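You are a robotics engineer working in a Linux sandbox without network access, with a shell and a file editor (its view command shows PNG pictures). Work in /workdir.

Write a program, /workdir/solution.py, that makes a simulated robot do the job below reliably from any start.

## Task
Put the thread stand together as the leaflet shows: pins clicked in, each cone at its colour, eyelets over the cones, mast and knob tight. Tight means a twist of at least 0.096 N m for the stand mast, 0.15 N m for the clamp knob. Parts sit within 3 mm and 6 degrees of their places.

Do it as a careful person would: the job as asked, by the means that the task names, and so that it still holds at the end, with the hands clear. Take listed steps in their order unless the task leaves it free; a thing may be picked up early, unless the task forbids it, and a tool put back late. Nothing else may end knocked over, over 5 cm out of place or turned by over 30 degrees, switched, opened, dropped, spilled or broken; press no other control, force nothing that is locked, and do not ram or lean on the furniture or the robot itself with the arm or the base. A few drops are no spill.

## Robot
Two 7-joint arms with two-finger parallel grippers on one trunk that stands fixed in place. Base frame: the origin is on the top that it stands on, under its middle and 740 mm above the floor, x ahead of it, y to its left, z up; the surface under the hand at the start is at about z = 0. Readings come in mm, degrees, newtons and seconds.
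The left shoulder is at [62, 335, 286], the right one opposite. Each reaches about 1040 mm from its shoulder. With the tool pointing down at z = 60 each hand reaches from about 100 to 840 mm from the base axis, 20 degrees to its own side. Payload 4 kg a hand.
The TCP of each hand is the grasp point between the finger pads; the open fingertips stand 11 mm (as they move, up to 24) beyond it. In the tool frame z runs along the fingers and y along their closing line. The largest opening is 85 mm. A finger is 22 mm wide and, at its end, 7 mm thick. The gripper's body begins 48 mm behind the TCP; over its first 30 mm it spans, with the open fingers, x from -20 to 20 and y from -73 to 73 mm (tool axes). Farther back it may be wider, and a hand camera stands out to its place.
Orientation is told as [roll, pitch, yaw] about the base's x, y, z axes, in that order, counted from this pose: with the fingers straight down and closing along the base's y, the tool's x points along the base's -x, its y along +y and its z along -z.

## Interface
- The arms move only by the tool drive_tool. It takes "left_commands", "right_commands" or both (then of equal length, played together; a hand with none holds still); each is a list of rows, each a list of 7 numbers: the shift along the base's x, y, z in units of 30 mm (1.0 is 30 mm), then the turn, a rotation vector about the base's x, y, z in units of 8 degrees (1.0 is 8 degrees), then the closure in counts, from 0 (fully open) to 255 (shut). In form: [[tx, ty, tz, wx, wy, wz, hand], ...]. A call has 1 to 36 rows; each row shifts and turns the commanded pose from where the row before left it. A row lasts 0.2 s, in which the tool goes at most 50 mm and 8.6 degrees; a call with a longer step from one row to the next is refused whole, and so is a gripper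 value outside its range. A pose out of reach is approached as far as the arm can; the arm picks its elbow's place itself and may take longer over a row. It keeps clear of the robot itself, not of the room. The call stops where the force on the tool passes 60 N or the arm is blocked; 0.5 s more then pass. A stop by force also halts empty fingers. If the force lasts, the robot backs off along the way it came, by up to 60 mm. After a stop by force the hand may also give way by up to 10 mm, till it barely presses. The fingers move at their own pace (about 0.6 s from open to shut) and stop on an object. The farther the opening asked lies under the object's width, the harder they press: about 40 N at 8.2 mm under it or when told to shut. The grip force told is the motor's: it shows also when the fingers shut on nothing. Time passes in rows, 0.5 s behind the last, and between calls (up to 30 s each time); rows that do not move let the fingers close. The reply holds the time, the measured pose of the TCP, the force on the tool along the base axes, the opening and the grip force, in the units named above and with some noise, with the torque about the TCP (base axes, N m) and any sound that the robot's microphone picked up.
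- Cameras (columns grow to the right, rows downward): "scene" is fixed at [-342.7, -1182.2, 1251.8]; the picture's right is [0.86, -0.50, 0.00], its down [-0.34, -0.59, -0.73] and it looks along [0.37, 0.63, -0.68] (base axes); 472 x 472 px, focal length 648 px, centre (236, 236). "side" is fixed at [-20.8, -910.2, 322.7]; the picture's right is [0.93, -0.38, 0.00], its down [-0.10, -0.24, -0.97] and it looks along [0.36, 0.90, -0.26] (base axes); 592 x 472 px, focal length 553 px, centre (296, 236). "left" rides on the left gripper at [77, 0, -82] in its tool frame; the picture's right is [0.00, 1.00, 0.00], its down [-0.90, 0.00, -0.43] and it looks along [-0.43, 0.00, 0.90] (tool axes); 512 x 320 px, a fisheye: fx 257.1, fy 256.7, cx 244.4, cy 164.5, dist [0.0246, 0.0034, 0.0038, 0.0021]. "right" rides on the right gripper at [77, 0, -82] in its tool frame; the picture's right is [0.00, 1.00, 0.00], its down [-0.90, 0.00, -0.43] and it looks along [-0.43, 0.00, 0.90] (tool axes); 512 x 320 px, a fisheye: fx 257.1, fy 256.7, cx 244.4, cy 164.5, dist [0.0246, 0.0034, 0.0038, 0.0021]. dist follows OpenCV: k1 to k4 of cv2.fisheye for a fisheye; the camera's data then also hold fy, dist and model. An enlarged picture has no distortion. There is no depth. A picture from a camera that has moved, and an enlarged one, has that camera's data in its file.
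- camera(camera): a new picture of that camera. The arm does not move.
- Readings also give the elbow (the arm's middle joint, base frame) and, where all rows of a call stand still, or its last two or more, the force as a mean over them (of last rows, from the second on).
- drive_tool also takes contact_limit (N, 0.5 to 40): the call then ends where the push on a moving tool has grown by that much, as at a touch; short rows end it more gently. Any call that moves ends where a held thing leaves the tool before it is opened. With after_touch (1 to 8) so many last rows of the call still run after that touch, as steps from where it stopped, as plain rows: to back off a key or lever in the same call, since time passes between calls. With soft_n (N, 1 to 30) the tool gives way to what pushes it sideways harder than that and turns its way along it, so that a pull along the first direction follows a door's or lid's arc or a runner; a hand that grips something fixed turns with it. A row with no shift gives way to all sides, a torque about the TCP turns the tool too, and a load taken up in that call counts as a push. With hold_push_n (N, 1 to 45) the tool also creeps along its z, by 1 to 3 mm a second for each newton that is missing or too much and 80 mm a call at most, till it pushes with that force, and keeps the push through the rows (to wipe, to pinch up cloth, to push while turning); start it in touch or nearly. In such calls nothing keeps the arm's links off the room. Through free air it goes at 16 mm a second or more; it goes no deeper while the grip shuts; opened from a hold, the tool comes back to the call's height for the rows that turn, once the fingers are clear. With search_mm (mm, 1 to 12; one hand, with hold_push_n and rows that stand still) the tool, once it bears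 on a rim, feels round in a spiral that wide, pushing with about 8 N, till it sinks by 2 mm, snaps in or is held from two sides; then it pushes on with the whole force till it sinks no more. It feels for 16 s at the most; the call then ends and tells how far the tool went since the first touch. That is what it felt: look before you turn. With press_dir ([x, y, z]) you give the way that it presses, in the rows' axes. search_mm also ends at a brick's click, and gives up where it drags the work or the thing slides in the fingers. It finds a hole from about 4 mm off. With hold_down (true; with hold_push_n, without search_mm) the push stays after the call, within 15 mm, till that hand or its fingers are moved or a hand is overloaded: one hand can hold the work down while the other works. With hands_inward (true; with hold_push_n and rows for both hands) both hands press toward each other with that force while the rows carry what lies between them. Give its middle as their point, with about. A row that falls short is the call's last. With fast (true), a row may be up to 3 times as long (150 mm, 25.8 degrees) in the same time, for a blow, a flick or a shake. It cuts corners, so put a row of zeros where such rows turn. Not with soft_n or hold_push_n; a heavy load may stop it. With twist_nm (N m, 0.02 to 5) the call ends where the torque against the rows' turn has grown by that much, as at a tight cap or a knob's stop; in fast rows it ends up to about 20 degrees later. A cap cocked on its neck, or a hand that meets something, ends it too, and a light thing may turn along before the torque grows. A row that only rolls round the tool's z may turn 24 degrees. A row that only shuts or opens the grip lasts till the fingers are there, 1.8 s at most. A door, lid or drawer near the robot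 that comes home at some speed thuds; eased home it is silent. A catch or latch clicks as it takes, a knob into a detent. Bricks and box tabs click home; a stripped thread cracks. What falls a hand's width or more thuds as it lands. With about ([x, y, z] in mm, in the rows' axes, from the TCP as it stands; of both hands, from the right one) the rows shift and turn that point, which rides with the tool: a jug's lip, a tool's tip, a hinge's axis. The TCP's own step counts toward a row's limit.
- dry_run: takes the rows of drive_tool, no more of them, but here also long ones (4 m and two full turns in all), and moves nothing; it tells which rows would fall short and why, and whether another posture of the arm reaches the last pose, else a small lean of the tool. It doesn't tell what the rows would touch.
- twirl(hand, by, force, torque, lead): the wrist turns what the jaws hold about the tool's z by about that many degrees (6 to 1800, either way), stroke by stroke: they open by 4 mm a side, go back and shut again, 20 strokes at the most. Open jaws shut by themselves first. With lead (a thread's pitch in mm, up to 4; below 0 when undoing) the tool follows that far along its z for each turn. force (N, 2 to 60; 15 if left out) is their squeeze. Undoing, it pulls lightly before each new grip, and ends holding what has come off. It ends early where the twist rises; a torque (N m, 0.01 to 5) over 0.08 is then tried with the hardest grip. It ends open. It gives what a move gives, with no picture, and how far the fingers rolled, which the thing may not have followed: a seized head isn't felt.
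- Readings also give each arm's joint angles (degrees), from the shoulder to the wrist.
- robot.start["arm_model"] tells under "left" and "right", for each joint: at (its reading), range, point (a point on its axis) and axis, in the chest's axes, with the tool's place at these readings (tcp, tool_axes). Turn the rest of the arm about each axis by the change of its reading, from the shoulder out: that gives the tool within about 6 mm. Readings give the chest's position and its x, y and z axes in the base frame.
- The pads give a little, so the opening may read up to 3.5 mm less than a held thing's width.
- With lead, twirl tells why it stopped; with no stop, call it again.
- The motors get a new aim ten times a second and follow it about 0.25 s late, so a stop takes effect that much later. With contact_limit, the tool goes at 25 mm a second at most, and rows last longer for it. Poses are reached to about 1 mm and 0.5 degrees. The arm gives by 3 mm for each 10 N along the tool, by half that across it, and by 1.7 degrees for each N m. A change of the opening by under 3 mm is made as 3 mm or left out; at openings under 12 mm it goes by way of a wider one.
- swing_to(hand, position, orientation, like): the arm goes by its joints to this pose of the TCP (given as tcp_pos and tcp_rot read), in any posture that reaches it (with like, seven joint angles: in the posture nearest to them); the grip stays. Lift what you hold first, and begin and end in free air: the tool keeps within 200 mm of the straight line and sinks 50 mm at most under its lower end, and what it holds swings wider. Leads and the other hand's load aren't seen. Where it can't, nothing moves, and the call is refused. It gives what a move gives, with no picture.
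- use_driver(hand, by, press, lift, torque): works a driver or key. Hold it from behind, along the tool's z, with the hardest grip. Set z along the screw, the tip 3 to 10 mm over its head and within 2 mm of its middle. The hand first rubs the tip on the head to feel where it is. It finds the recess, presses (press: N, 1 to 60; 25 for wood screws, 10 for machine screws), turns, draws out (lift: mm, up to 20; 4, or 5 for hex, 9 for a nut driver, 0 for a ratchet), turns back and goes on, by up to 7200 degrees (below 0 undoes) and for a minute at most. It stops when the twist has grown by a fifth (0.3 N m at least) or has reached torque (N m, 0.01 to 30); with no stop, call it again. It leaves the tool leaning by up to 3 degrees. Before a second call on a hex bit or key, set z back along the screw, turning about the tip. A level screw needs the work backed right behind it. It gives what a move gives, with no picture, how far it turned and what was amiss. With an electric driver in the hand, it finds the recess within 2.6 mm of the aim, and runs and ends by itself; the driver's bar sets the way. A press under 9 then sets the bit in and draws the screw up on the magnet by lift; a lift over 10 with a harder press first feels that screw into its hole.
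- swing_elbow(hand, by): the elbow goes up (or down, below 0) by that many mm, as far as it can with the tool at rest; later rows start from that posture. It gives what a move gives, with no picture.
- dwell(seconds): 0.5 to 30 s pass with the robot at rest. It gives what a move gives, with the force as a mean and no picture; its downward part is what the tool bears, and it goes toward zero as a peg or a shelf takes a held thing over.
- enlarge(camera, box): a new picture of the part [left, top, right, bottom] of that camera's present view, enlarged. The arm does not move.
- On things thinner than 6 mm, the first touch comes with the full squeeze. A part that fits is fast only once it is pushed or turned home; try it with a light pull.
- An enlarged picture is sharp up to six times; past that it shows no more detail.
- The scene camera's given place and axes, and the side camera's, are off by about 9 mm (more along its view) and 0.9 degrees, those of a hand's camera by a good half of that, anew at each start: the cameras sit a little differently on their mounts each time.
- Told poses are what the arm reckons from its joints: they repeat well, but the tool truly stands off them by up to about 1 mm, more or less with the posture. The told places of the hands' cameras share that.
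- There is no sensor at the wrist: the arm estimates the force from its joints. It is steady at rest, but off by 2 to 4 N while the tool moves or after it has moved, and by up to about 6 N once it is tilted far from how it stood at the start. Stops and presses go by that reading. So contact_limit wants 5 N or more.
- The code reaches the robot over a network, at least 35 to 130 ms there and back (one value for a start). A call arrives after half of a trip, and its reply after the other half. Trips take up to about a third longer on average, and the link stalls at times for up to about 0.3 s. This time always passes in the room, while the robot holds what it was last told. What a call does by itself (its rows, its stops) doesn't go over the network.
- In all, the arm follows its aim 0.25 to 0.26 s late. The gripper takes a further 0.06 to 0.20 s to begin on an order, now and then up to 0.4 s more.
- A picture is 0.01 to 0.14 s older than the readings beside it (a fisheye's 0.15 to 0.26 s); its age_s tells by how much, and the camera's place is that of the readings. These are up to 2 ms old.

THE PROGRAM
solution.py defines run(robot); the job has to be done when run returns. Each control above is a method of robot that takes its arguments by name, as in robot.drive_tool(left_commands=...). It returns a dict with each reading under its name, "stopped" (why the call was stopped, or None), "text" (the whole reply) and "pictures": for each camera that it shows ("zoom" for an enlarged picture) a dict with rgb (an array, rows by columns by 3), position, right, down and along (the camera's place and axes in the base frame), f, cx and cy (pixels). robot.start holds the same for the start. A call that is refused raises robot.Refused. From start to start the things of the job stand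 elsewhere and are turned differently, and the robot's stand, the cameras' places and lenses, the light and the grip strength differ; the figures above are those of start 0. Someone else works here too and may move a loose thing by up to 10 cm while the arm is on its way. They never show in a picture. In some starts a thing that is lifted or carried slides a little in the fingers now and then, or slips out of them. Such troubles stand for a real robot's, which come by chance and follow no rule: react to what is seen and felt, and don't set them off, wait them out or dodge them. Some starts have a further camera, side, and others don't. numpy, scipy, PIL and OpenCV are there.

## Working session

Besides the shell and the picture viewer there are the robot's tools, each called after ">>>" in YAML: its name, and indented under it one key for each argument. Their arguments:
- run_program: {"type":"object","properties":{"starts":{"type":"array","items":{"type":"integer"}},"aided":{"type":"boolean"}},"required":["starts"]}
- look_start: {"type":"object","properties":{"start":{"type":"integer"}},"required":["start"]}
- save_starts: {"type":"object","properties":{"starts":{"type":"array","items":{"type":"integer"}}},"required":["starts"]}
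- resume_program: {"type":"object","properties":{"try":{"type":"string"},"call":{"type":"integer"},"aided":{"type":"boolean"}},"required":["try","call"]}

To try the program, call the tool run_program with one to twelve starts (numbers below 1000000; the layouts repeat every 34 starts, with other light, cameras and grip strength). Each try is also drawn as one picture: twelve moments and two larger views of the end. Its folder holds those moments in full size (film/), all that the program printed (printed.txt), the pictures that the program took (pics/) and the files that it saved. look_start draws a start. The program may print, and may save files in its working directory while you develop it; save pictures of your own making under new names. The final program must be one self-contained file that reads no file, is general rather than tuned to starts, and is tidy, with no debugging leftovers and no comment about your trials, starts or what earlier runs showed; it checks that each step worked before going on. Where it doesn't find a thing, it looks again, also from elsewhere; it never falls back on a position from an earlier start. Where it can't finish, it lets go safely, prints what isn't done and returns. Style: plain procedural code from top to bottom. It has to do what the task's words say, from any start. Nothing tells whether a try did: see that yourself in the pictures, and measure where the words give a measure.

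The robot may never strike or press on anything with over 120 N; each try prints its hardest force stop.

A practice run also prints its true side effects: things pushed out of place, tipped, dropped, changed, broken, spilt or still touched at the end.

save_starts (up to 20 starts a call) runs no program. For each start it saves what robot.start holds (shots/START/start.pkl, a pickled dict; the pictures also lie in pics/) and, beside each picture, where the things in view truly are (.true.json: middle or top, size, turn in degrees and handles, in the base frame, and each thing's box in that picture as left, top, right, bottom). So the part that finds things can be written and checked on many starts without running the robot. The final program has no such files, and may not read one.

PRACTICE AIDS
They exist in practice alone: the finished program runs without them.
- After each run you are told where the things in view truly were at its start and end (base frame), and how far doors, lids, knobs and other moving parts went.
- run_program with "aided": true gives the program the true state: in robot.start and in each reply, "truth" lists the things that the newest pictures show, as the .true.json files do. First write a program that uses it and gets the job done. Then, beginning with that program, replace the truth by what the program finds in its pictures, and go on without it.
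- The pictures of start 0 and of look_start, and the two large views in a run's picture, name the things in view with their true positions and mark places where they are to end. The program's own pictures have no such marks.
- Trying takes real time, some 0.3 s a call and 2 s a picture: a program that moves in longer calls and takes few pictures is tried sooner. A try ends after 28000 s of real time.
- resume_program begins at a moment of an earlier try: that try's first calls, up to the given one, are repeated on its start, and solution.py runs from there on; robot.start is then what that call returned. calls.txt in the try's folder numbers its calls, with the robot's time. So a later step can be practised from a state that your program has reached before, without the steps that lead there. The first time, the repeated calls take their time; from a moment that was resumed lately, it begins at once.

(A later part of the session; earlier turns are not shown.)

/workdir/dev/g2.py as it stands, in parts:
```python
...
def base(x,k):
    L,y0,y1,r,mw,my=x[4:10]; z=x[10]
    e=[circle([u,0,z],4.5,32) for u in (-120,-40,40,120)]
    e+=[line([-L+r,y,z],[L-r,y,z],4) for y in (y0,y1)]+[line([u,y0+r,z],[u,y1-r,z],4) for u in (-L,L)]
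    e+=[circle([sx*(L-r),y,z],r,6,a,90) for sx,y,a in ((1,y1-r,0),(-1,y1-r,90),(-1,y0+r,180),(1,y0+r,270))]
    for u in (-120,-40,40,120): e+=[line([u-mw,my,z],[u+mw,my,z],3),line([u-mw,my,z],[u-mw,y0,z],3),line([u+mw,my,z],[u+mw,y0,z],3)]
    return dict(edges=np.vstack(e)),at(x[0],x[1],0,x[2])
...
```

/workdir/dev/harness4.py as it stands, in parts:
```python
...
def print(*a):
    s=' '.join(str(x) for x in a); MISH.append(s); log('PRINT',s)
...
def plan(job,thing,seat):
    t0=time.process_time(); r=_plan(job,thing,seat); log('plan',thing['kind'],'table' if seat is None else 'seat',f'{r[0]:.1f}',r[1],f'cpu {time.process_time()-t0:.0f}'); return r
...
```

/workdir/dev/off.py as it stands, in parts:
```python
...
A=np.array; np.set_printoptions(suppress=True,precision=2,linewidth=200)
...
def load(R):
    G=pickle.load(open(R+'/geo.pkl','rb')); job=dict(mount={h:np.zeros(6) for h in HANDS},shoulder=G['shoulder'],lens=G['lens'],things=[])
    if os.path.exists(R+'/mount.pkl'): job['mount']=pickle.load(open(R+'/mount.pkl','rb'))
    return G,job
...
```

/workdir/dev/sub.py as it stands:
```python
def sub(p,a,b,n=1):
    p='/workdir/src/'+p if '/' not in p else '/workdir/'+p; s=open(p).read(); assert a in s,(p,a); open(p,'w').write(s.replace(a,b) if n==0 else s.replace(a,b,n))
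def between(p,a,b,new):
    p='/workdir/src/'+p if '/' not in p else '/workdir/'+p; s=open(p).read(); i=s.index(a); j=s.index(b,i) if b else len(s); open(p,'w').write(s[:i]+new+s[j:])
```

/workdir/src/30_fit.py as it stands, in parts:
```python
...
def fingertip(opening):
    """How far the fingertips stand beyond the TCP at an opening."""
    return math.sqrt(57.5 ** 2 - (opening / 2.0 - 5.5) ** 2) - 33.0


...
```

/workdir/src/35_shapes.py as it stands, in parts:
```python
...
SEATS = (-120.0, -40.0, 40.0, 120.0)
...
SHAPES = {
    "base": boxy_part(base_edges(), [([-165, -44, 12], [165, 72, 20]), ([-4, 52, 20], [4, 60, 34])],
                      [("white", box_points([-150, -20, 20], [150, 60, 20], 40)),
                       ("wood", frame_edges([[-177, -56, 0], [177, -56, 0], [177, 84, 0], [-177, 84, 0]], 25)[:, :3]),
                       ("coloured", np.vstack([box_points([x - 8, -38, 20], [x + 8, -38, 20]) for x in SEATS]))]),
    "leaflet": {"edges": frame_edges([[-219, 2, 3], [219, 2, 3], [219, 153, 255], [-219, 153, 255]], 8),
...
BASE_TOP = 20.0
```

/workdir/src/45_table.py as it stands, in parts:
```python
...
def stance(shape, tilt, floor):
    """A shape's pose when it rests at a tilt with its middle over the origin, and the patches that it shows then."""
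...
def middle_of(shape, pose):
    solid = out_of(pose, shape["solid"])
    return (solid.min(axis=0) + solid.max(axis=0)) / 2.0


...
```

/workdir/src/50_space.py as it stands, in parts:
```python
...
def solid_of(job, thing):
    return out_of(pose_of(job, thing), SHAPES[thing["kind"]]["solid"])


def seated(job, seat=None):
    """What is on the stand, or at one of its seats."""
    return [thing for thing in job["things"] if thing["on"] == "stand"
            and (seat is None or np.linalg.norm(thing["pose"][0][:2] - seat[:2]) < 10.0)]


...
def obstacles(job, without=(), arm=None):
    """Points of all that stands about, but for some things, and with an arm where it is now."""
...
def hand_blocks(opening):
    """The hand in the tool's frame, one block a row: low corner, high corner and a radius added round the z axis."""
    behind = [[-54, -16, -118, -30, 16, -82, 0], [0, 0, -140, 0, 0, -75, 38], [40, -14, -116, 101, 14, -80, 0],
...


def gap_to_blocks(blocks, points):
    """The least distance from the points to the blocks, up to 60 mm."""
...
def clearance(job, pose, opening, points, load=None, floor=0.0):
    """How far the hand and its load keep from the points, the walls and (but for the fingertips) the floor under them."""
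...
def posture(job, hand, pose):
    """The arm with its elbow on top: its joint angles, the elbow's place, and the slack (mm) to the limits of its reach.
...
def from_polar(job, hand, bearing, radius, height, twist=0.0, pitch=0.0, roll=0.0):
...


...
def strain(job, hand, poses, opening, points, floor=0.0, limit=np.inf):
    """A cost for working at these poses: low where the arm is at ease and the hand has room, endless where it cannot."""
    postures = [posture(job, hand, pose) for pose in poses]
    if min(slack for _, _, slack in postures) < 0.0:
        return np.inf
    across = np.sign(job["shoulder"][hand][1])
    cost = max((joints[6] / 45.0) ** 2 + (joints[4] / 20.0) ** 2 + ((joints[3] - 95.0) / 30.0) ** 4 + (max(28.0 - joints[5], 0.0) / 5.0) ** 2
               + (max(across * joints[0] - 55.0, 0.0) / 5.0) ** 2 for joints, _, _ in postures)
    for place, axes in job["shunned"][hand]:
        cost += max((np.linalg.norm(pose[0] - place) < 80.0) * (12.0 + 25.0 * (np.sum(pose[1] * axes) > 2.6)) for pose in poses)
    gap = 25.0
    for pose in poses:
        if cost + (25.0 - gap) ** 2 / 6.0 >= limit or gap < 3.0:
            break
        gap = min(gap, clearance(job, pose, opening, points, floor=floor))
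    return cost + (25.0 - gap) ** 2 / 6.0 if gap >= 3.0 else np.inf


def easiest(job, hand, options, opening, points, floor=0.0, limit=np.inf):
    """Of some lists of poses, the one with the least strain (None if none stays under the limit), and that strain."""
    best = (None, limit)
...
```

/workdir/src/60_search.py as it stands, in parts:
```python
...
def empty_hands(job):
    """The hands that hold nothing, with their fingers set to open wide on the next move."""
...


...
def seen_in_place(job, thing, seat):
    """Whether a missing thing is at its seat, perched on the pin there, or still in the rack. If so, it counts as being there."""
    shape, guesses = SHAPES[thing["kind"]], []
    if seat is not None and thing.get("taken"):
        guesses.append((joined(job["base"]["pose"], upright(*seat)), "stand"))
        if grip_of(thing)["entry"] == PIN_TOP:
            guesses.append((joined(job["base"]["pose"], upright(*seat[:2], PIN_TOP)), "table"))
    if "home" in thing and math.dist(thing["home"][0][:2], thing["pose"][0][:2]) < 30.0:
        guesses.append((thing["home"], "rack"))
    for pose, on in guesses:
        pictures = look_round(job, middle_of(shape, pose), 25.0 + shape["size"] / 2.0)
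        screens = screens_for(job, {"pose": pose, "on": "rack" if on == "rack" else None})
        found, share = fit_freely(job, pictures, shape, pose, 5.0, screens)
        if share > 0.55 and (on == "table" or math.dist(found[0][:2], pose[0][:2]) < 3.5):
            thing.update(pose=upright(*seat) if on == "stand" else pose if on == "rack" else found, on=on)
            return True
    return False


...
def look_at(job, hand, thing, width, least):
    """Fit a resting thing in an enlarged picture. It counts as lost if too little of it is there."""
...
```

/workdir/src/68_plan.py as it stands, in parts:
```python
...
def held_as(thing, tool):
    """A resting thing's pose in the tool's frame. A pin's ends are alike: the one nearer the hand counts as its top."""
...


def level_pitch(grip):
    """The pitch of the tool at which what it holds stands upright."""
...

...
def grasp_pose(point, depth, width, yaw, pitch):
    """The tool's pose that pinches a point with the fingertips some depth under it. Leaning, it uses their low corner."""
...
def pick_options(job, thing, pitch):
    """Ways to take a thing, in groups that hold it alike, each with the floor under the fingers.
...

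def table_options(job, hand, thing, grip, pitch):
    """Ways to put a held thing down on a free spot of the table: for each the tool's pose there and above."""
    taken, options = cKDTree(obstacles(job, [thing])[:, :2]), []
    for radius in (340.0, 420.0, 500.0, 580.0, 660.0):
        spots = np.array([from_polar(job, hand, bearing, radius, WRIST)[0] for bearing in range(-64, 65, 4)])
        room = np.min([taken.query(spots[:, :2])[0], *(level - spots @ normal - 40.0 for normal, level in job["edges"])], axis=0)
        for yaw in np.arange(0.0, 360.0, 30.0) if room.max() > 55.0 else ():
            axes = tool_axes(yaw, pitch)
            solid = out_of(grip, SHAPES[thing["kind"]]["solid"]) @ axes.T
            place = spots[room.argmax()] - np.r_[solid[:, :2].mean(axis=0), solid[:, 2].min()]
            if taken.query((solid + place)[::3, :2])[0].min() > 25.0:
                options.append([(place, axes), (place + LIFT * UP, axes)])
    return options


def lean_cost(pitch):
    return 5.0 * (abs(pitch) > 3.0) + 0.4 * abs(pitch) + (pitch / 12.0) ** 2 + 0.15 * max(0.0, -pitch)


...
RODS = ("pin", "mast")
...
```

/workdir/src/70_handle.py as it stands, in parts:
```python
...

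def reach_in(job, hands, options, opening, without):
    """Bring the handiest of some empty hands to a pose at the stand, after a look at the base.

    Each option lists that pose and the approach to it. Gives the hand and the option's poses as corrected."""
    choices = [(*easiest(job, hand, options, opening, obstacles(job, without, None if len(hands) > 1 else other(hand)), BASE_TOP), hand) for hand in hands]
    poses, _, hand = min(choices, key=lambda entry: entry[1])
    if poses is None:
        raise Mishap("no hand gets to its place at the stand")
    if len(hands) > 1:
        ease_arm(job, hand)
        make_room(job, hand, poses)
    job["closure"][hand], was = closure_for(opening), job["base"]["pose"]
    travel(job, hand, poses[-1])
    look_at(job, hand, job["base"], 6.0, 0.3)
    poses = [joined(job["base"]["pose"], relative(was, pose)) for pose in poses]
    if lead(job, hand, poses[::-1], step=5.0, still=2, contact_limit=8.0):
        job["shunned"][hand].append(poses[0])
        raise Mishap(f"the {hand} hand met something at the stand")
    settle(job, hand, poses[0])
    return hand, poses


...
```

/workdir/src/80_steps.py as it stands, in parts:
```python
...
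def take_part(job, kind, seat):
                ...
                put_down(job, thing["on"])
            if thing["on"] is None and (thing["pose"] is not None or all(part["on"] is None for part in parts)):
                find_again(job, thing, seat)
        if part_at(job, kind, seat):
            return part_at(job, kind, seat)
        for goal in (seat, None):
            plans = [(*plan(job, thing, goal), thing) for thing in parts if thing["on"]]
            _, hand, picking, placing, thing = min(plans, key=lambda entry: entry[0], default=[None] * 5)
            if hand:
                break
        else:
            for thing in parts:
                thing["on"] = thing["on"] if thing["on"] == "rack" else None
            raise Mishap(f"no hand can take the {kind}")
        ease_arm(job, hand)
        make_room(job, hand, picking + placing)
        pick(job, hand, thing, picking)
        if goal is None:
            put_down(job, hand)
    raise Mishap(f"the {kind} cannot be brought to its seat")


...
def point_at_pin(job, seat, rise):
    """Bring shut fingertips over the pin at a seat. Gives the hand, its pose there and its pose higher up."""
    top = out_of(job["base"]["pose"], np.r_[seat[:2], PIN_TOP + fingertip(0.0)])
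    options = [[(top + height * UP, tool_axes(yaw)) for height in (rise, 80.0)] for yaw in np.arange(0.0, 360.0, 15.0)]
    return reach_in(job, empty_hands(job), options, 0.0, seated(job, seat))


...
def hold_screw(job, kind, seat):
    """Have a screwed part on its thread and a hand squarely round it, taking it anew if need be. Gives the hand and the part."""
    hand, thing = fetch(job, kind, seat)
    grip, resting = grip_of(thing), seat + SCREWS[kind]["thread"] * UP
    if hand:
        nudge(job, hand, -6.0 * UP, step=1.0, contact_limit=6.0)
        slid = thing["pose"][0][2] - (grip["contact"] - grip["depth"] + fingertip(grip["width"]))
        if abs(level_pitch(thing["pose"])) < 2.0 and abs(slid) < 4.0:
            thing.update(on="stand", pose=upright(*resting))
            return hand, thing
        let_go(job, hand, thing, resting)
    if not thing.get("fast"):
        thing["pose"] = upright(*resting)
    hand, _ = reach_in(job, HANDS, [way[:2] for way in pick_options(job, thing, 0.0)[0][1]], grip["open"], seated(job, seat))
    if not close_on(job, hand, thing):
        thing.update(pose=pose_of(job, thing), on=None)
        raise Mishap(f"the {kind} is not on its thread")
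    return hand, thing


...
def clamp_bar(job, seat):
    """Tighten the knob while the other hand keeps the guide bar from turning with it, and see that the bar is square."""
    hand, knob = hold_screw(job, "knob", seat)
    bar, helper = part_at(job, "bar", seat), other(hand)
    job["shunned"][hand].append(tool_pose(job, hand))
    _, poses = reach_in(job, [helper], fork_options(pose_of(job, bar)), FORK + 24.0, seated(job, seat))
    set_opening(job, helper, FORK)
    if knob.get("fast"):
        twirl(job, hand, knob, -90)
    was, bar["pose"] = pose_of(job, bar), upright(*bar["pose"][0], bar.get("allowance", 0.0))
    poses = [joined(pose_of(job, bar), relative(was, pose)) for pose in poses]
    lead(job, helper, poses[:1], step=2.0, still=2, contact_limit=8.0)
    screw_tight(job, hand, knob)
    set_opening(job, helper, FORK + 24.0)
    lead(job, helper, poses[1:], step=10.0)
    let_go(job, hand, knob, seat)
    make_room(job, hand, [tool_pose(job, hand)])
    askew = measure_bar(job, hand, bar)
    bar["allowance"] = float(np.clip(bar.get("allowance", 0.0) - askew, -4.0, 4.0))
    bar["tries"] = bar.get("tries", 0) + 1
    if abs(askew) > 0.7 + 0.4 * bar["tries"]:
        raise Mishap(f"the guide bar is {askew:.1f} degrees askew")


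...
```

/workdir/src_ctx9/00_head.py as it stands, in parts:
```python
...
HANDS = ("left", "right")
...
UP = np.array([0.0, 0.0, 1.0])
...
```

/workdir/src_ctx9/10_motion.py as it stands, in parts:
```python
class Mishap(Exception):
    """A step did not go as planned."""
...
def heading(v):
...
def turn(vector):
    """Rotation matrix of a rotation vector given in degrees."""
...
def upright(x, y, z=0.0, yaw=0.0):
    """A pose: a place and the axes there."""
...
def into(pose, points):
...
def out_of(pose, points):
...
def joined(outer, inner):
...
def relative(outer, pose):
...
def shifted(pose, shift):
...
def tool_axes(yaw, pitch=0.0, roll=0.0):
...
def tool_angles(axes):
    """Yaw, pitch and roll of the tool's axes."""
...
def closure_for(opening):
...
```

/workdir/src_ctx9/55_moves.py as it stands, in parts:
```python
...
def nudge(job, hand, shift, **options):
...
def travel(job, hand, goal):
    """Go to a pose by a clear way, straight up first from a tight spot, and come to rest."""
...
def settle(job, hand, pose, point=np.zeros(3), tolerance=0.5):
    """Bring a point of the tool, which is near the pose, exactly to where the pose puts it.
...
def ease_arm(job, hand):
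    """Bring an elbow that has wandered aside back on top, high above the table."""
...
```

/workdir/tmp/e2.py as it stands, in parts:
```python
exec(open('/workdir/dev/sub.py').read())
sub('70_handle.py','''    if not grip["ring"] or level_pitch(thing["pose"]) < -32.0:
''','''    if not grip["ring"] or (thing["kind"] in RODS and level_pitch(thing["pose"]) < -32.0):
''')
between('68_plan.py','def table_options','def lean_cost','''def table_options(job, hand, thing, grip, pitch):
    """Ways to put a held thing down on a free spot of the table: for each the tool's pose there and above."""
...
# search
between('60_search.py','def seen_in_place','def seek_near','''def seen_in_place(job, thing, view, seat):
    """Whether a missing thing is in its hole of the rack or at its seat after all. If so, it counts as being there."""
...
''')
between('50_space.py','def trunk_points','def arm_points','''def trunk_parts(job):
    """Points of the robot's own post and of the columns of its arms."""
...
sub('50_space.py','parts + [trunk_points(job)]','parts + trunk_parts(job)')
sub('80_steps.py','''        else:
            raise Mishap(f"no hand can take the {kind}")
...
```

```bash
cd /workdir && cp -r src src_ctx10 && cat dev/sub.py && cat > tmp/e1.py <<'EOF'
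exec(open('/workdir/dev/sub.py').read())
sub('60_search', '''    if "home" in thing and math.dist(thing["home"][0][:2], thing["pose"][0][:2]) < 30.0:
''', '''    if "home" in thing:
''')
sub('68_plan', '''def table_options(job, hand, thing, grip, pitch):
    """Ways to put a held thing down on a free spot of the table: for each the tool's pose there and above."""
''', '''def can_erect(job, hand, rod):
    """Whether the arm reaches a lying rod with the hand leaning toward its top, so that it can be turned upright."""
    ways = [way for pitch in (-40.0, 40.0) for _, group in pick_options(job, rod, pitch) for way in group]
    return any(abs(level_pitch(held_as(rod, way[0]))) < 60.0 and min(posture(job, hand, pose)[2] for pose in way) > 25.0 for way in ways)


def table_options(job, hand, thing, grip, pitch):
    """Ways to put a held thing down on a free spot of the table: for each the tool's pose there and above."""
''')
sub('68_plan', '''            if taken.query((solid + place)[::3, :2])[0].min() > 25.0:
                options.append''', '''            there = dict(thing, on="table", pose=joined((place, axes), grip))
            if taken.query((solid + place)[::3, :2])[0].min() > 25.0 and (
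                    thing["kind"] not in RODS or there["pose"][1][2, 2] > 0.8 or can_erect(job, hand, there)):
                options.append''')
sub('68_plan', '''def lean_cost(pitch):''', '''def shove_options(thing, way, length):
    """Ways to push a thing along with the shut fingers: for each the tool's poses from the end back to above the start."""
    shape, options = SHAPES[thing["kind"]], []
    solid, middle = out_of(thing["pose"], shape["solid"]), middle_of(shape, thing["pose"])
    depth = min(middle[2] - solid[:, 2].min() - 1.0, 10.0)
    for yaw, aside, pitch in itertools.product((0.0, 90.0, 180.0, 270.0), (0.0, 6.0, -6.0, 11.0, -11.0), (0.0, 25.0, -25.0)):
        starts = (shifted(grasp_pose(middle + aside * np.cross(UP, way), depth, 0.0, heading(way) + yaw, pitch), -back * way)
                  for back in itertools.count(np.ptp(solid @ way) / 2.0 + 14.0, 4.0))
        start = next(pose for pose in starts if gap_to_blocks(hand_blocks(0.0), into(pose, solid)) > 5.0)
        options.append([shifted(start, shift) for shift in (*np.linspace(length * way, 0.0, 6), 40.0 * UP, 110.0 * UP)])
    return options


def shoves(job, thing, points):
    """Directions and lengths of pushes that give a thing more room among the points, best first. A lying one should not roll."""
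    solid, taken, pushes = solid_of(job, thing), cKDTree(points), []
    axis = thing["pose"][1][:, 2]
    for way in (turn([0, 0, heading(axis) + bearing])[:, 0] for bearing in range(0, 360, 30)):
        crowding = []
        for length in np.arange(0.0, 271.0, 30.0):
            moved = solid + length * way
            gaps = np.min([taken.query(moved)[0], *(level - moved @ normal - 30.0 for normal, level in job["edges"])], axis=0)
            crowding.append(np.exp(-gaps / 25.0).mean())
            if crowding[-1] > 1.15 * crowding[0] + 0.03:
                break
            if length > 30.0:
                pushes.append((crowding[-1] + length / 1500.0 + 0.2 * abs(np.cross(axis, way)[2]), way, length))
    return [push[1:] for push in sorted(pushes, key=lambda push: push[0])]


def lean_cost(pitch):''')
sub('70_handle', '''def reach_in(job, hands, options, opening, without):
    """Bring the handiest of some empty hands to a pose at the stand, after a look at the base.
''', '''def reach_in(job, hands, options, opening, without, guide):
    """Bring the handiest of some empty hands to a pose at a thing that guides it, after a look at that thing.
''')
sub('70_handle', '''        raise Mishap("no hand gets to its place at the stand")''', '''        raise Mishap(f"no hand gets to its place at the {guide['kind']}")''')
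sub('70_handle', '''closure_for(opening), job["base"]["pose"]
    travel(job, hand, poses[-1])
    look_at(job, hand, job["base"], 6.0, 0.3)
    poses = [joined(job["base"]["pose"], relative(was, pose)) for pose in poses]''', '''closure_for(opening), guide["pose"]
    travel(job, hand, poses[-1])
    look_at(job, hand, guide, 6.0, 0.3)
    poses = [joined(guide["pose"], relative(was, pose)) for pose in poses]''')
sub('70_handle', '''        raise Mishap(f"the {hand} hand met something at the stand")
    settle(job, hand, poses[0])
    return hand, poses
''', '''        raise Mishap(f"the {hand} hand met something at the {guide['kind']}")
    settle(job, hand, poses[0])
    return hand, poses


def shove(job, thing):
    """Push a thing that no hand can take to where it has more room. Either way it has to be sought afresh."""
    hands, without = empty_hands(job), [thing] + [job["base"]] * bool(solid_of(job, thing)[:, 2].min() > 12.0)
    points = obstacles(job, without)
    for way, length in shoves(job, thing, points)[:30]:
        options = shove_options(thing, way, length)
        if any(easiest(job, hand, options, 0.0, points, BASE_TOP)[0] for hand in hands):
            hand, _ = reach_in(job, hands, options, 0.0, without, thing)
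            thing.update(pose=shifted(thing["pose"], length * way), on=None, finds=[])
            nudge(job, hand, 12.0 * UP - 5.0 * way, step=4.0)
            nudge(job, hand, 80.0 * UP, step=15.0)
            return
    thing["on"] = None
    raise Mishap(f"no hand can take the {thing['kind']}")
''')
sub('80_steps', '''            if hand:
                break
        else:
            for thing in parts:
                thing["on"] = thing["on"] if thing["on"] == "rack" else None
            raise Mishap(f"no hand can take the {kind}")
        ease_arm(job, hand)
''', '''            if hand:
                break
        if not hand:
            loose = [thing for thing in parts if thing["on"] == "table"]
            if not loose:
                raise Mishap(f"no hand can take the {kind}")
            shove(job, loose[0])
            continue
        ease_arm(job, hand)
''')
sub('80_steps', '''options, 0.0, seated(job, seat))''', '''options, 0.0, seated(job, seat), job["base"])''')
sub('80_steps', '''grip["open"], seated(job, seat))''', '''grip["open"], seated(job, seat), job["base"])''')
sub('80_steps', '''FORK + 24.0, seated(job, seat))''', '''FORK + 24.0, seated(job, seat), job["base"])''')
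EOF
python3 tmp/e1.py && cat > dev/p2.py <<'EOF'
exec(open('/workdir/dev/off.py').read())
def jobat(R,c):
    R=f'/workdir/runs/{R}/'; f=max(glob.glob(R+'job*.pkl'),key=lambda f:int(f.split('job')[-1][:-4]) if int(f.split('job')[-1][:-4])<=c else 0)
    job=pickle.load(open(f,'rb')); job['shunned']={h:[] for h in HANDS}; return job
def lie(kind,x,y,yaw,floor=0,tilt=90): return joined(upright(x,y,0,yaw),stance(SHAPES[kind],tilt,floor)[0])
def tryit(job,thing,seat,tag):
    t0=time.time(); a=plan(job,thing,seat); b=plan(job,thing,None); msg=f"{tag}: seat {a[0]:.0f} table {b[0]:.0f} ({time.time()-t0:.0f}s)"
    if not a[1] and not b[1]:
        without=[thing]+[job['base']]*bool(solid_of(job,thing)[:,2].min()>12); points=obstacles(job,without); t0=time.time()
        for k,(way,length) in enumerate(shoves(job,thing,points)[:30]):
            o=shove_options(thing,way,length); r=[easiest(job,h,o,0.0,points,BASE_TOP) for h in HANDS]
            if any(x[0] for x in r):
                p=min(r,key=lambda e:e[1]); was=thing['pose']; thing['pose']=shifted(was,length*way)
                msg+=f" shove#{k} {heading(way):.0f} {length:.0f} cost {p[1]:.0f} pitch {tool_angles(p[0][0][1])[1]:.0f} -> seat {plan(job,thing,seat)[0]:.0f} table {plan(job,thing,None)[0]:.0f}"; thing['pose']=was; break
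        else: msg+=' NO SHOVE'
        msg+=f' ({time.time()-t0:.0f}s)'
    print(msg,flush=True)
if __name__=='__main__':
    job=jobat('038_start113',620); t=[t for t in job['things'] if t['kind']=='insert' and t['on']!='stand'][0]; tryit(job,t,A([120,0,29.]),'insert')
    job=jobat('038_start113',1400); m=job['things'][-1]; m.update(on='table',pose=(A([526.4,-410.6,7.7]),turn([0,0,180])@turn([0,90,0]))); tryit(job,m,A([0,56,20.]),'mast')
    p=plan(job,m,None); m['pose']=joined(p[3][0],held_as(m,p[2][0])); print(m['pose'][0],m['pose'][1][:,2]); tryit(job,m,A([0,56,20.]),'mast2')
    job=jobat('038_start112',1600); m=job['things'][-1]; m.update(on='table',pose=lie('mast',527,-379,90)); tryit(job,m,A([0,56,20.]),'mast3')
    job=jobat('038_start112',90); pin=[t for t in job['things'] if t['kind']=='pin'][1]; rack=job['things'][2]['pose']; base=job['base']['pose']; leaf=job['things'][1]['pose']
    for tag,fr,x,y,yaw in [('rack',rack,50,24.5,0),('rack',rack,100,-24.5,0),('rack',rack,170,24.5,0),('rack',rack,170,-24.5,0),('base',base,0,76.5,0),('base',base,0,-48.5,0),('base end',base,169.5,14,90),('leaf',leaf,0,-3,0)]:
        pin.update(on='table',pose=joined(fr,lie('pin',x,y,yaw))); tryit(job,pin,A([-120,0,5.]),f'pin {tag} {x} {y}')
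EOF
python3 dev/p2.py
```

```text
def sub(p,a,b,n=1):
    p='/workdir/src/'+p if '/' not in p else '/workdir/'+p; s=open(p).read(); assert a in s,(p,a); open(p,'w').write(s.replace(a,b) if n==0 else s.replace(a,b,n))
def between(p,a,b,new):
    p='/workdir/src/'+p if '/' not in p else '/workdir/'+p; s=open(p).read(); i=s.index(a); j=s.index(b,i) if b else len(s); open(p,'w').write(s[:i]+new+s[j:])Traceback (most recent call last):
  File "/workdir/tmp/e1.py", line 2, in <module>
    sub('60_search', '''    if "home" in thing and math.dist(thing["home"][0][:2], thing["pose"][0][:2]) < 30.0:
    ~~~^^^^^^^^^^^^^^^^^^^^^^^^^^^^^^^^^^^^^^^^^^^^^^^^^^^^^^^^^^^^^^^^^^^^^^^^^^^^^^^^^^^^^^^^^^^^^^^^^^^^^^^^^
    ''', '''    if "home" in thing:
    ^^^^^^^^^^^^^^^^^^^^^^^^^^^^^^^
    ''')
    ^^^^
  File "<string>", line 2, in sub
FileNotFoundError: [Errno 2] No such file or directory: '/workdir/src/60_search'
```

```bash
cd /workdir && sed -i -E "s/sub\('([0-9]+_[a-z]+)'/sub('\1.py'/" tmp/e1.py && python3 tmp/e1.py && cat > dev/p2.py <<'EOF'
exec(open('/workdir/dev/off.py').read())
def jobat(R,c):
    R=f'/workdir/runs/{R}/'; f=max(glob.glob(R+'job*.pkl'),key=lambda f:int(f.split('job')[-1][:-4]) if int(f.split('job')[-1][:-4])<=c else 0)
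    job=pickle.load(open(f,'rb')); job['shunned']={h:[] for h in HANDS}; return job
def lie(kind,x,y,yaw,floor=0,tilt=90): return joined(upright(x,y,0,yaw),stance(SHAPES[kind],tilt,floor)[0])
def tryit(job,thing,seat,tag):
    t0=time.time(); a=plan(job,thing,seat); b=plan(job,thing,None); msg=f"{tag}: seat {a[0]:.0f} table {b[0]:.0f} ({time.time()-t0:.0f}s)"
    if not a[1] and not b[1]:
        without=[thing]+[job['base']]*bool(solid_of(job,thing)[:,2].min()>12); points=obstacles(job,without); t0=time.time()
        for k,(way,length) in enumerate(shoves(job,thing,points)[:30]):
            o=shove_options(thing,way,length); r=[easiest(job,h,o,0.0,points,BASE_TOP) for h in HANDS]
            if any(x[0] for x in r):
                p=min(r,key=lambda e:e[1]); was=thing['pose']; thing['pose']=shifted(was,length*way)
                msg+=f" shove#{k} {heading(way):.0f} {length:.0f} cost {p[1]:.0f} pitch {tool_angles(p[0][0][1])[1]:.0f} -> seat {plan(job,thing,seat)[0]:.0f} table {plan(job,thing,None)[0]:.0f}"; thing['pose']=was; break
        else: msg+=' NO SHOVE'
        msg+=f' ({time.time()-t0:.0f}s)'
    print(msg,flush=True)
if __name__=='__main__':
    job=jobat('038_start113',620); t=[t for t in job['things'] if t['kind']=='insert' and t['on']!='stand'][0]; tryit(job,t,A([120,0,29.]),'insert')
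    job=jobat('038_start113',1400); m=job['things'][-1]; m.update(on='table',pose=(A([526.4,-410.6,7.7]),turn([0,0,180])@turn([0,90,0]))); tryit(job,m,A([0,56,20.]),'mast')
    p=plan(job,m,None); m['pose']=joined(p[3][0],held_as(m,p[2][0])); print(m['pose'][0],m['pose'][1][:,2]); tryit(job,m,A([0,56,20.]),'mast2')
    job=jobat('038_start112',1600); m=job['things'][-1]; m.update(on='table',pose=lie('mast',527,-379,90)); tryit(job,m,A([0,56,20.]),'mast3')
    job=jobat('038_start112',90); pin=[t for t in job['things'] if t['kind']=='pin'][1]; rack=job['things'][2]['pose']; base=job['base']['pose']; leaf=job['things'][1]['pose']
    for tag,fr,x,y,yaw in [('rack',rack,50,24.5,0),('rack',rack,100,-24.5,0),('rack',rack,170,24.5,0),('rack',rack,170,-24.5,0),('base',base,0,76.5,0),('base',base,0,-48.5,0),('base end',base,169.5,14,90),('leaf',leaf,0,-3,0)]:
        pin.update(on='table',pose=joined(fr,lie('pin',x,y,yaw))); tryit(job,pin,A([-120,0,5.]),f'pin {tag} {x} {y}')
EOF
python3 dev/p2.py
```

```text
insert: seat inf table inf (0s) shove#18 -98 270 cost 58 pitch 25 -> seat inf table 161 (9s)
mast: seat inf table 2 (1s)
[ 688.32 -504.18    7.71] [-0.5   0.87  0.  ]
mast2: seat 157 table 3 (2s)
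mast3: seat inf table inf (1s) shove#22 90 60 cost 29 pitch -0 -> seat inf table inf (5s)
pin rack 50 24.5: seat inf table inf (2s) NO SHOVE (6s)
pin rack 100 -24.5: seat inf table inf (2s) NO SHOVE (5s)
pin rack 170 24.5: seat inf table inf (2s) NO SHOVE (6s)
pin rack 170 -24.5: seat inf table inf (2s) NO SHOVE (5s)
pin base 0 76.5: seat inf table inf (2s) shove#26 -84 60 cost 71 pitch -0 -> seat inf table inf (7s)
pin base 0 -48.5: seat inf table inf (1s) shove#4 96 240 cost 74 pitch -25 -> seat 285 table 5 (4s)
pin base end 169.5 14: seat inf table inf (1s) shove#26 -174 60 cost 76 pitch 25 -> seat inf table 34 (6s)
pin leaf 0 -3: seat inf table inf (2s) NO SHOVE (6s)
```

```bash
cd /workdir && cat > dev/p3.py <<'EOF'
exec(open('/workdir/dev/p2.py').read().split("if __name__")[0])
def detail(job,thing):
    points=obstacles(job,[thing]); taken=cKDTree(points); solid=solid_of(job,thing); axis=thing['pose'][1][:,2]
    for b in (0,30,150,180,210,330):
        way=turn([0,0,heading(axis)+b])[:,0]
        cr=[np.exp(-np.min([taken.query(solid+l*way)[0],*(level-(solid+l*way)@n-30 for n,level in job['edges'])],axis=0)/25).mean() for l in range(0,271,30)]
        o=shove_options(thing,way,60.); g=[min(clearance(job,p,0.,points,floor=20) for p in ps) for ps in o]; sl=[max(min(posture(job,h,p)[2] for p in ps) for h in HANDS) for ps in o]
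        print(round(heading(way)),A(cr),'best gap',round(max([x for x,s in zip(g,sl) if s>0],default=-99),1))
job=jobat('038_start112',1600); m=job['things'][-1]; m.update(on='table',pose=lie('mast',527,-379,90)); detail(job,m); print([(t['kind'],t['pose'][0].round()) for t in job['things'] if t['on']=='table'],job['edges'])
job=jobat('038_start112',90); pin=[t for t in job['things'] if t['kind']=='pin'][1]; rack=job['things'][2]['pose']; base=job['base']['pose']; leaf=job['things'][1]['pose']
for tag,fr,x,y,yaw in [('rack',rack,50,24.5,0),('rack',rack,100,-24.5,0),('base',base,0,76.5,0),('leaf',leaf,0,-3,0)]:
    pin.update(on='table',pose=joined(fr,lie('pin',x,y,yaw))); print(tag,pin['pose'][0]); detail(job,pin)
EOF
python3 dev/p3.py
```

```text
90 [0.65 0.65 0.65 0.65 0.66 0.66 0.66 0.66 0.67 0.69] best gap 11.8
120 [0.65 0.84 0.76 0.71 0.61 0.53 0.53 0.62 0.6  0.68] best gap 13.9
-120 [0.65 0.84 0.87 0.87 0.63 0.33 0.18 0.14 0.23 0.59] best gap 0.0
-90 [0.65 0.64 0.61 0.56 0.5  0.44 0.41 0.49 0.92 2.57] best gap 0.0
-60 [0.65 0.52 0.37 0.24 0.14 0.06 0.04 0.08 0.21 0.58] best gap 0.0
60 [0.65 0.62 0.61 0.64 0.7  0.71 0.7  0.71 0.71 0.71] best gap 0.0
[('base', array([ 317., -149.,   -0.])), ('leaflet', array([ 533., -157.,    0.])), ('rack', array([ 495., -309.,    0.])), ('bar', array([493., -74.,   0.])), ('blue cone', array([432., 204.,   0.])), ('insert', array([250., 291.,   0.])), ('knob', array([ 293., -599.,    0.])), ('mast', array([ 527., -490.,    8.]))] [(array([1., 0., 0.]), np.float64(796.0)), (array([0., 1., 0.]), np.float64(532.0)), (array([-1.,  0.,  0.]), np.float64(52.00000000000003)), (array([-0., -1.,  0.]), np.float64(719.9999999999999))]
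rack [ 519.32 -309.49    3.46]
-90 [0.81 0.81 0.8  0.79 0.78 0.75 0.64 0.46 0.3  0.29] best gap 0.0
-60 [0.81 0.6  0.42 0.21 0.09 0.04 0.02 0.01 0.02 0.05] best gap 0.0
60 [0.81 0.74 0.74 0.76 0.75 0.77 0.76 0.76 0.79 0.79] best gap 0.0
90 [0.81 0.8  0.72 0.65 0.59 0.54 0.54 0.56 0.59 0.62] best gap 0.0
120 [0.81 0.9  0.86 0.72 0.48 0.5  0.64 0.59 0.59 0.69] best gap 0.0
-120 [0.81 0.85 0.88 0.88 0.53 0.29 0.15 0.08 0.04 0.06] best gap 0.0
rack [ 470.23 -359.4     3.46]
-90 [0.78 0.79 0.81 0.78 0.69 0.52 0.35 0.27 0.47 1.47] best gap 0.0
-60 [0.78 0.89 0.9  0.83 0.5  0.25 0.11 0.08 0.13 0.35] best gap 0.0
60 [0.78 0.89 0.9  0.83 0.69 0.76 0.77 0.77 0.77 0.76] best gap 0.0
90 [0.78 0.79 0.81 0.78 0.69 0.59 0.51 0.46 0.47 0.55] best gap 0.0
120 [0.78 0.46 0.26 0.28 0.48 0.64 0.69 0.7  0.69 0.7 ] best gap 0.0
-120 [0.78 0.46 0.25 0.14 0.07 0.04 0.05 0.09 0.19 0.44] best gap 0.0
base [387.59 -91.07   3.46]
-84 [0.66 0.66 0.67 0.67 0.67 0.56 0.42 0.29 0.16 0.13] best gap 4.5
-54 [0.66 0.54 0.7  0.6  0.59 0.66 0.78 0.78 0.75 0.63] best gap 0.0
66 [0.66 0.47 0.65 0.84 0.86 0.86 0.69 0.56 0.58 0.52] best gap 0.0
96 [0.66 0.66 0.67 0.67 0.67 0.56 0.42 0.27 0.13 0.08] best gap 2.7
126 [0.66 0.7  0.7  0.69 0.7  0.67 0.56 0.43 0.32 0.18] best gap 0.0
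-114 [0.66 0.7  0.7  0.69 0.7  0.67 0.55 0.43 0.37 0.39] best gap 0.0
leaf [ 528.72 -107.5     3.46]
-88 [0.79 0.79 0.79 0.79 0.79 0.79 0.76 0.65 0.55 0.44] best gap 2.1
-58 [0.79 0.73 0.75 0.75 0.76 0.75 0.75 0.71 0.59 0.44] best gap 1.0
62 [0.79 0.73 0.75 0.75 0.76 0.75 0.75 0.71 0.6  0.45] best gap 1.0
92 [0.79 0.79 0.79 0.79 0.79 0.79 0.76 0.65 0.53 0.38] best gap 2.1
122 [0.79 0.53 0.53 0.55 0.72 0.86 0.84 0.62 0.31 0.22] best gap 0.0
-118 [0.79 0.47 0.41 0.52 0.64 0.48 0.31 0.25 0.19 0.09] best gap 0.0
```

```bash
cd /workdir && cat > tmp/e1.py <<'EOF'
exec(open('/workdir/dev/sub.py').read())
between('68_plan.py','def shove_options(','def shoves(','''def shove_options(thing, way, length):
    """Ways to push a thing along with the shut fingers: for each the tool's poses from the end back to above the start."""
    solid, options = out_of(thing["pose"], SHAPES[thing["kind"]]["solid"]), []
    low, high = solid.min(axis=0), solid.max(axis=0)
    point = np.r_[(low + high)[:2] / 2.0, max(low[2] + 1.0, (low + high)[2] / 2.0 - 10.0)]
    for yaw, aside, pitch in itertools.product((0.0, 90.0, 180.0, 270.0), (0.0, 6.0, -6.0, 11.5, -11.5), (0.0, 12.0, -12.0, 28.0, -28.0)):
        axes = tool_axes(heading(way) + yaw, pitch)
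        place = point + aside * np.cross(UP, way) + 11.0 * abs(axes[2, 0]) * UP - fingertip(0.0) * axes[:, 2]
        starts = ((place - back * way, axes) for back in itertools.count(np.ptp(solid @ way) / 2.0 + 14.0, 4.0))
        start = next(pose for pose in starts if gap_to_blocks(hand_blocks(0.0), into(pose, solid)) > 5.0)
        options.append([shifted(start, shift) for shift in (*np.linspace(length * way, 0.0, 6), 40.0 * UP, 110.0 * UP)])
    return options


''')
sub('68_plan.py','            if length > 30.0:\n','            if length > 30.0 and crowding[-1] < 0.9 * crowding[0]:\n')
sub('70_handle.py','shoves(job, thing, points)[:30]','shoves(job, thing, points)')
sub('50_space.py','or gap < 3.0:','or gap < 2.0:')
sub('50_space.py','if gap >= 3.0 else','if gap >= 2.0 else')
sub('dev/p2.py','[:30]','')
EOF
python3 tmp/e1.py && python3 dev/p2.py
```

```text
insert: seat inf table inf (0s) shove#1 112 60 cost 85 pitch -28 -> seat inf table 237 (1s)
mast: seat inf table 2 (1s)
[ 688.32 -504.18    7.71] [-0.5   0.87  0.  ]
mast2: seat 157 table 3 (2s)
mast3: seat inf table inf (1s) NO SHOVE (7s)
pin rack 50 24.5: seat inf table inf (2s) NO SHOVE (20s)
pin rack 100 -24.5: seat inf table inf (2s) NO SHOVE (19s)
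pin rack 170 24.5: seat inf table inf (2s) NO SHOVE (19s)
pin rack 170 -24.5: seat inf table inf (2s) NO SHOVE (19s)
pin base 0 76.5: seat inf table inf (2s) shove#0 96 270 cost 88 pitch -0 -> seat 182 table 10 (5s)
pin base 0 -48.5: seat inf table inf (1s) shove#4 96 240 cost 79 pitch -0 -> seat 285 table 5 (4s)
pin base end 169.5 14: seat inf table inf (1s) shove#26 -174 60 cost 64 pitch -28 -> seat inf table 34 (9s)
pin leaf 0 -3: seat inf table inf (2s) shove#13 92 240 cost 91 pitch 12 -> seat inf table inf (7s)
```

```bash
cd /workdir && cat > dev/p3.py <<'EOF'
exec(open('/workdir/dev/p2.py').read().split("if __name__")[0])
for R in sys.argv[1:]:
    job=jobat(R,95); pins=[t for t in job['things'] if t['kind']=='pin']; pin=pins[0]; rack=job['things'][2]['pose']; base=job['base']['pose']; leaf=job['things'][1]['pose']
    for p,x in zip(pins[1:],SEATS): p.update(on='stand',pose=upright(x,0,5))
    for tag,fr,x,y,yaw in [('rack',rack,50,24.5,0),('rack',rack,100,-24.5,0),('rack',rack,150,24.5,0),('rack',rack,150,-24.5,0),('rack',rack,100,-33,0),('base',base,0,76.5,0),('base',base,60,-48.5,0)]:
        pin.update(on='table',pose=joined(fr,lie('pin',x,y,yaw))); tryit(job,pin,A([120,0,5.]),f'pin {tag} {x} {y}')
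EOF
python3 dev/p3.py 038_start112 038_start113
```

```text
pin rack 50 24.5: seat inf table inf (2s) NO SHOVE (21s)
pin rack 100 -24.5: seat inf table inf (2s) shove#34 90 210 cost 89 pitch -12 -> seat 185 table 20 (14s)
pin rack 150 24.5: seat inf table inf (2s) NO SHOVE (20s)
pin rack 150 -24.5: seat inf table inf (2s) shove#47 -90 90 cost 89 pitch -12 -> seat inf table 26 (14s)
pin rack 100 -33: seat inf table inf (1s) shove#18 -90 150 cost 93 pitch -28 -> seat inf table 2 (8s)
pin base 0 76.5: seat inf table inf (2s) shove#0 96 270 cost 88 pitch -0 -> seat 176 table 10 (5s)
pin base 60 -48.5: seat inf table inf (1s) shove#16 -84 150 cost 84 pitch -12 -> seat 225 table 35 (9s)
pin rack 50 24.5: seat inf table inf (2s) shove#31 90 210 cost 87 pitch -0 -> seat 166 table 2 (14s)
pin rack 100 -24.5: seat inf table inf (2s) NO SHOVE (26s)
pin rack 150 24.5: seat inf table inf (2s) shove#0 -90 180 cost 71 pitch -28 -> seat inf table 3 (3s)
pin rack 150 -24.5: seat inf table inf (2s) NO SHOVE (23s)
pin rack 100 -33: seat inf table inf (2s) NO SHOVE (13s)
pin base 0 76.5: seat inf table inf (1s) shove#23 51 210 cost 103 pitch -12 -> seat inf table 50 (12s)
pin base 60 -48.5: seat inf table inf (1s) shove#18 -129 270 cost 62 pitch -28 -> seat 162 table 27 (12s)
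```

```bash
cd /workdir; grep -E "spot |plan |PICK|PRINT|=====" runs/037_start107/log.txt | sed -E 's/ +/ /g; s/array//g' | cut -c1-120 | head -60; grep -m3 "short" runs/037_start107/log.txt | cut -c1-420; grep -m3 -i "meet" runs/037_start107/calls.txt | cut -c1-300
```

```text
[8 15] ===== the first look
[37 52] spot base (([380.7, 18.3, 0. ]), -178, 0) 0.45 cpu 2
[37 52] spot leaflet (([ 468.9, -187.7, 0. ]), 179, 0) 0.76 cpu 2
[37 52] spot rack (([ 244.8, -141.1, 0. ]), -180, 0) 0.60 cpu 3
[87 120] spot base (([382.9, 18.8, 0. ]), -179, 0) 1.18 cpu 2
[87 120] spot leaflet (([ 459.8, -185.9, 0. ]), 179, 0) 0.97 cpu 2
[87 120] spot rack (([ 239.9, -145.7, 0. ]), 180, 0) 0.98 cpu 3
[87 120] spot bar (([ 450.3, -141. , 0. ]), 180, 0) 1.12 cpu 1
[87 120] spot red cone (([838.2, -95.7, 0. ]), 0, 0) 0.84 cpu 0
[87 120] spot green cone (([ 632.5, -133.4, 0. ]), 0, 0) 0.85 cpu 0
[87 120] spot yellow cone (([652.5, 13.7, 0. ]), 0, 0) 0.84 cpu 0
[87 120] spot blue cone (([720.1, -96.8, 0. ]), 0, 0) 0.86 cpu 0
[87 120] spot pad (([250.5, 148.8, 0. ]), 0, 0) 0.95 cpu 0
[87 120] spot pad (([159. , 246.3, 0. ]), 0, 0) 0.92 cpu 0
[87 120] spot pad (([ 187.4, -336.5, 0. ]), 0, 0) 0.44 cpu 0
[87 120] spot pad (([ 187.4, -336.5, 0. ]), 0, 0) 0.44 cpu 0
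[87 120] spot insert (([472.8, 184.1, 0. ]), 0, 0) 0.94 cpu 1
[87 120] spot insert (([722.1, 220.9, 0. ]), 0, 0) 0.93 cpu 1
[87 120] spot insert (([500.5, 119.5, 0. ]), 0, 0) 0.92 cpu 1
[87 120] spot insert (([758.3, 12.3, 0. ]), 0, 0) 0.89 cpu 1
[87 120] spot knob (([ 71.3, -83.1, 0. ]), 0, 0) 1.01 cpu 0
[87 120] ===== the pin at the red mark
[87 120] plan pin seat 5.8 right cpu 0
[87 120] plan pin seat 9.1 right cpu 0
[87 120] plan pin seat 26.8 left cpu 0
[87 120] plan pin seat 51.6 left cpu 1
[87 120] PICK pin right [ 239.9 -145.7 6. ] yaw,pitch [180. -0.]
[379 553] PRINT the pin at the red mark: the pin does not go on
[400 584] ===== the pin at the green mark
[400 584] plan pin seat 8.8 right cpu 0
[400 584] plan pin seat 26.7 left cpu 0
[400 584] plan pin seat 50.2 left cpu 1
[400 584] PICK pin right [ 194.9 -145.6 6. ] yaw,pitch [180. -0.]
[421 612] PRINT the pin at the green mark: the right hand has no clear way
[429 612] PRINT the pin at the green mark: the right hand has no clear way
[437 612] PRINT the pin at the green mark: the right hand has no clear way
[445 612] PRINT the pin at the green mark: the right hand has no clear way
[453 612] PRINT the pin at the green mark: the right hand has no clear way
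[461 612] PRINT the pin at the green mark: the right hand has no clear way
[469 612] PRINT the pin at the green mark: the right hand has no clear way
[477 612] PRINT the pin at the green mark: the right hand has no clear way
[477 612] ===== clearing the hands
[481 650] ===== clearing the hands
[492 678] PRINT not done: the pin at the green mark, the pin at the yellow mark, the pin at the blue mark, the pad at th
[414 612]    dry_r r [ 194.5 -146.3  189.4] [   0.    -0.1 -179.9] F[-0.5 -1.4  1.6] op 7.9/41.3 q[25, 0, -27, 131, 0, 48, -52] ['right hand would fall short: row 5, 6, 7, 8 (row 5: the arm would meet the other arm; short by ']
[415 612]    dry_r r [ 194.5 -146.3  189.4] [   0.    -0.1 -179.9] F[-0.5 -1.4  1.6] op 7.9/41.3 q[25, 0, -27, 131, 0, 48, -52] ['right hand would fall short: row 6, 7, 8, 9 (row 6: the arm would meet the other arm; short by ']
[416 612]    dry_r r [ 194.5 -146.3  189.4] [   0.    -0.1 -179.9] F[-0.5 -1.4  1.6] op 7.9/41.3 q[25, 0, -27, 131, 0, 48, -52] ['right hand would fall short: row 12, 13, 14 (row 12: the arm would meet the other arm; short by']
```

View /workdir/runs/037_start107/film.png

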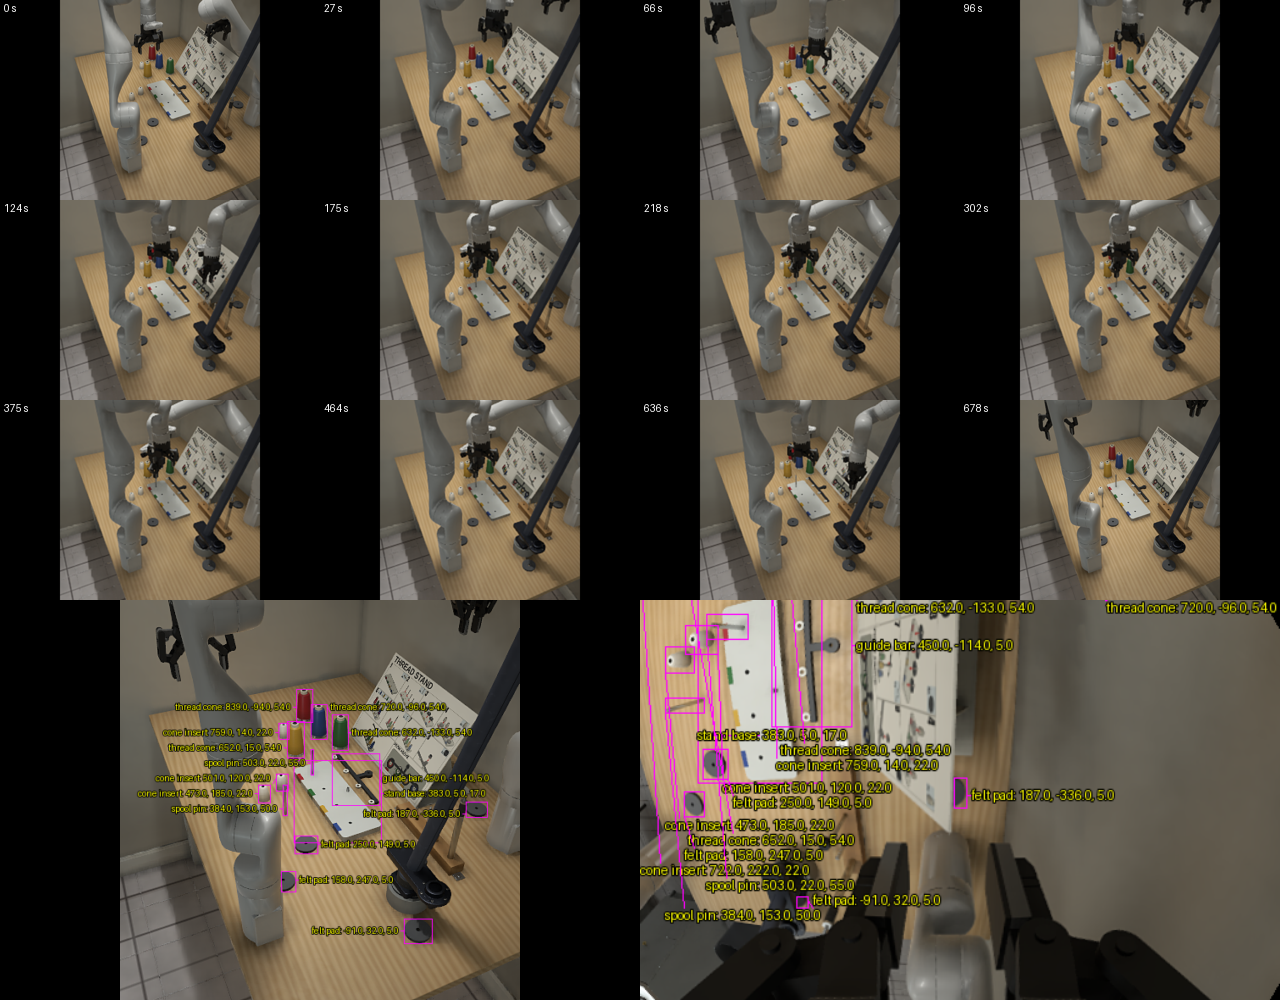

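```bash
cd /workdir && cat > tmp/a.py <<'EOF'
exec(open('/workdir/dev/p2.py').read().split("if __name__")[0])
job=jobat('037_start107',410); print([(n.round(2),round(l)) for n,l in job['edges']],[(n.round(2),round(l)) for n,l in job['walls']],job['shoulder'],job['now']['left_tcp_pos'])
print([round(clearance(job,from_polar(job,'left',b,290.,780.),85.,obstacles(job,arm='right'))) for b in (10,35,60,85,0)])
for s in range(34):
    S=pickle.load(open(f'/workdir/shots/{s}/start.pkl','rb')); print(s,A(S['pictures']['scene']['position']).round(),end='; ')
EOF
python3 tmp/a.py
```

```text
[(array([0.01, 1.  , 0.  ]), 407), (array([-1.  ,  0.01,  0.  ]), 199), (array([-0.01, -1.  ,  0.  ]), 445), (array([ 1.  , -0.01,  0.  ]), 936)] [(array([0.01, 1.  , 0.  ]), 417), (array([-0.01, -1.  ,  0.  ]), 455), (array([ 1.  , -0.01,  0.  ]), 946)] {'left': array([ 59.9, 329.9, 285.6]), 'right': array([  59.9, -330.1,  285.6])} [332.3, 55.4, 289.7]
[-44, -165, -260, -304, 9]
0 [ -343. -1182.  1252.]; 1 [ 342. -717.  730.]; 2 [ -446. -1026.  1329.]; 3 [-364. -899. 1525.]; 4 [ -998. -1410.  1249.]; 5 [-1012.   340.  1143.]; 6 [ 162. -809.  658.]; 7 [ 185. -636.  764.]; 8 [  370. -1078.   826.]; 9 [ -588. -1084.  1332.]; 10 [ 201. -935.  774.]; 11 [-480. -970. 1362.]; 12 [ -933. -1299.  1507.]; 13 [-119. -614. 1272.]; 14 [ 415. -813.  696.]; 15 [-246.  617.  874.]; 16 [-120. -330.  944.]; 17 [ 552. -568.  864.]; 18 [ -616. -1237.  1014.]; 19 [  616. -1136.  1374.]; 20 [-259.  550.  897.]; 21 [ -580. -1296.  1166.]; 22 [-140. -694.  840.]; 23 [-279. -970. 1484.]; 24 [-351. -852. 1438.]; 25 [ 442. -707.  786.]; 26 [-162. -854. 1056.]; 27 [  592. -1225.  1323.]; 28 [-124. -408. 1010.]; 29 [-138. -769. 1166.]; 30 [ 288. -892.  820.]; 31 [-170. -896. 1053.]; 32 [-556. -772. 1558.]; 33 [ -74. -833.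 1158.]; 
```

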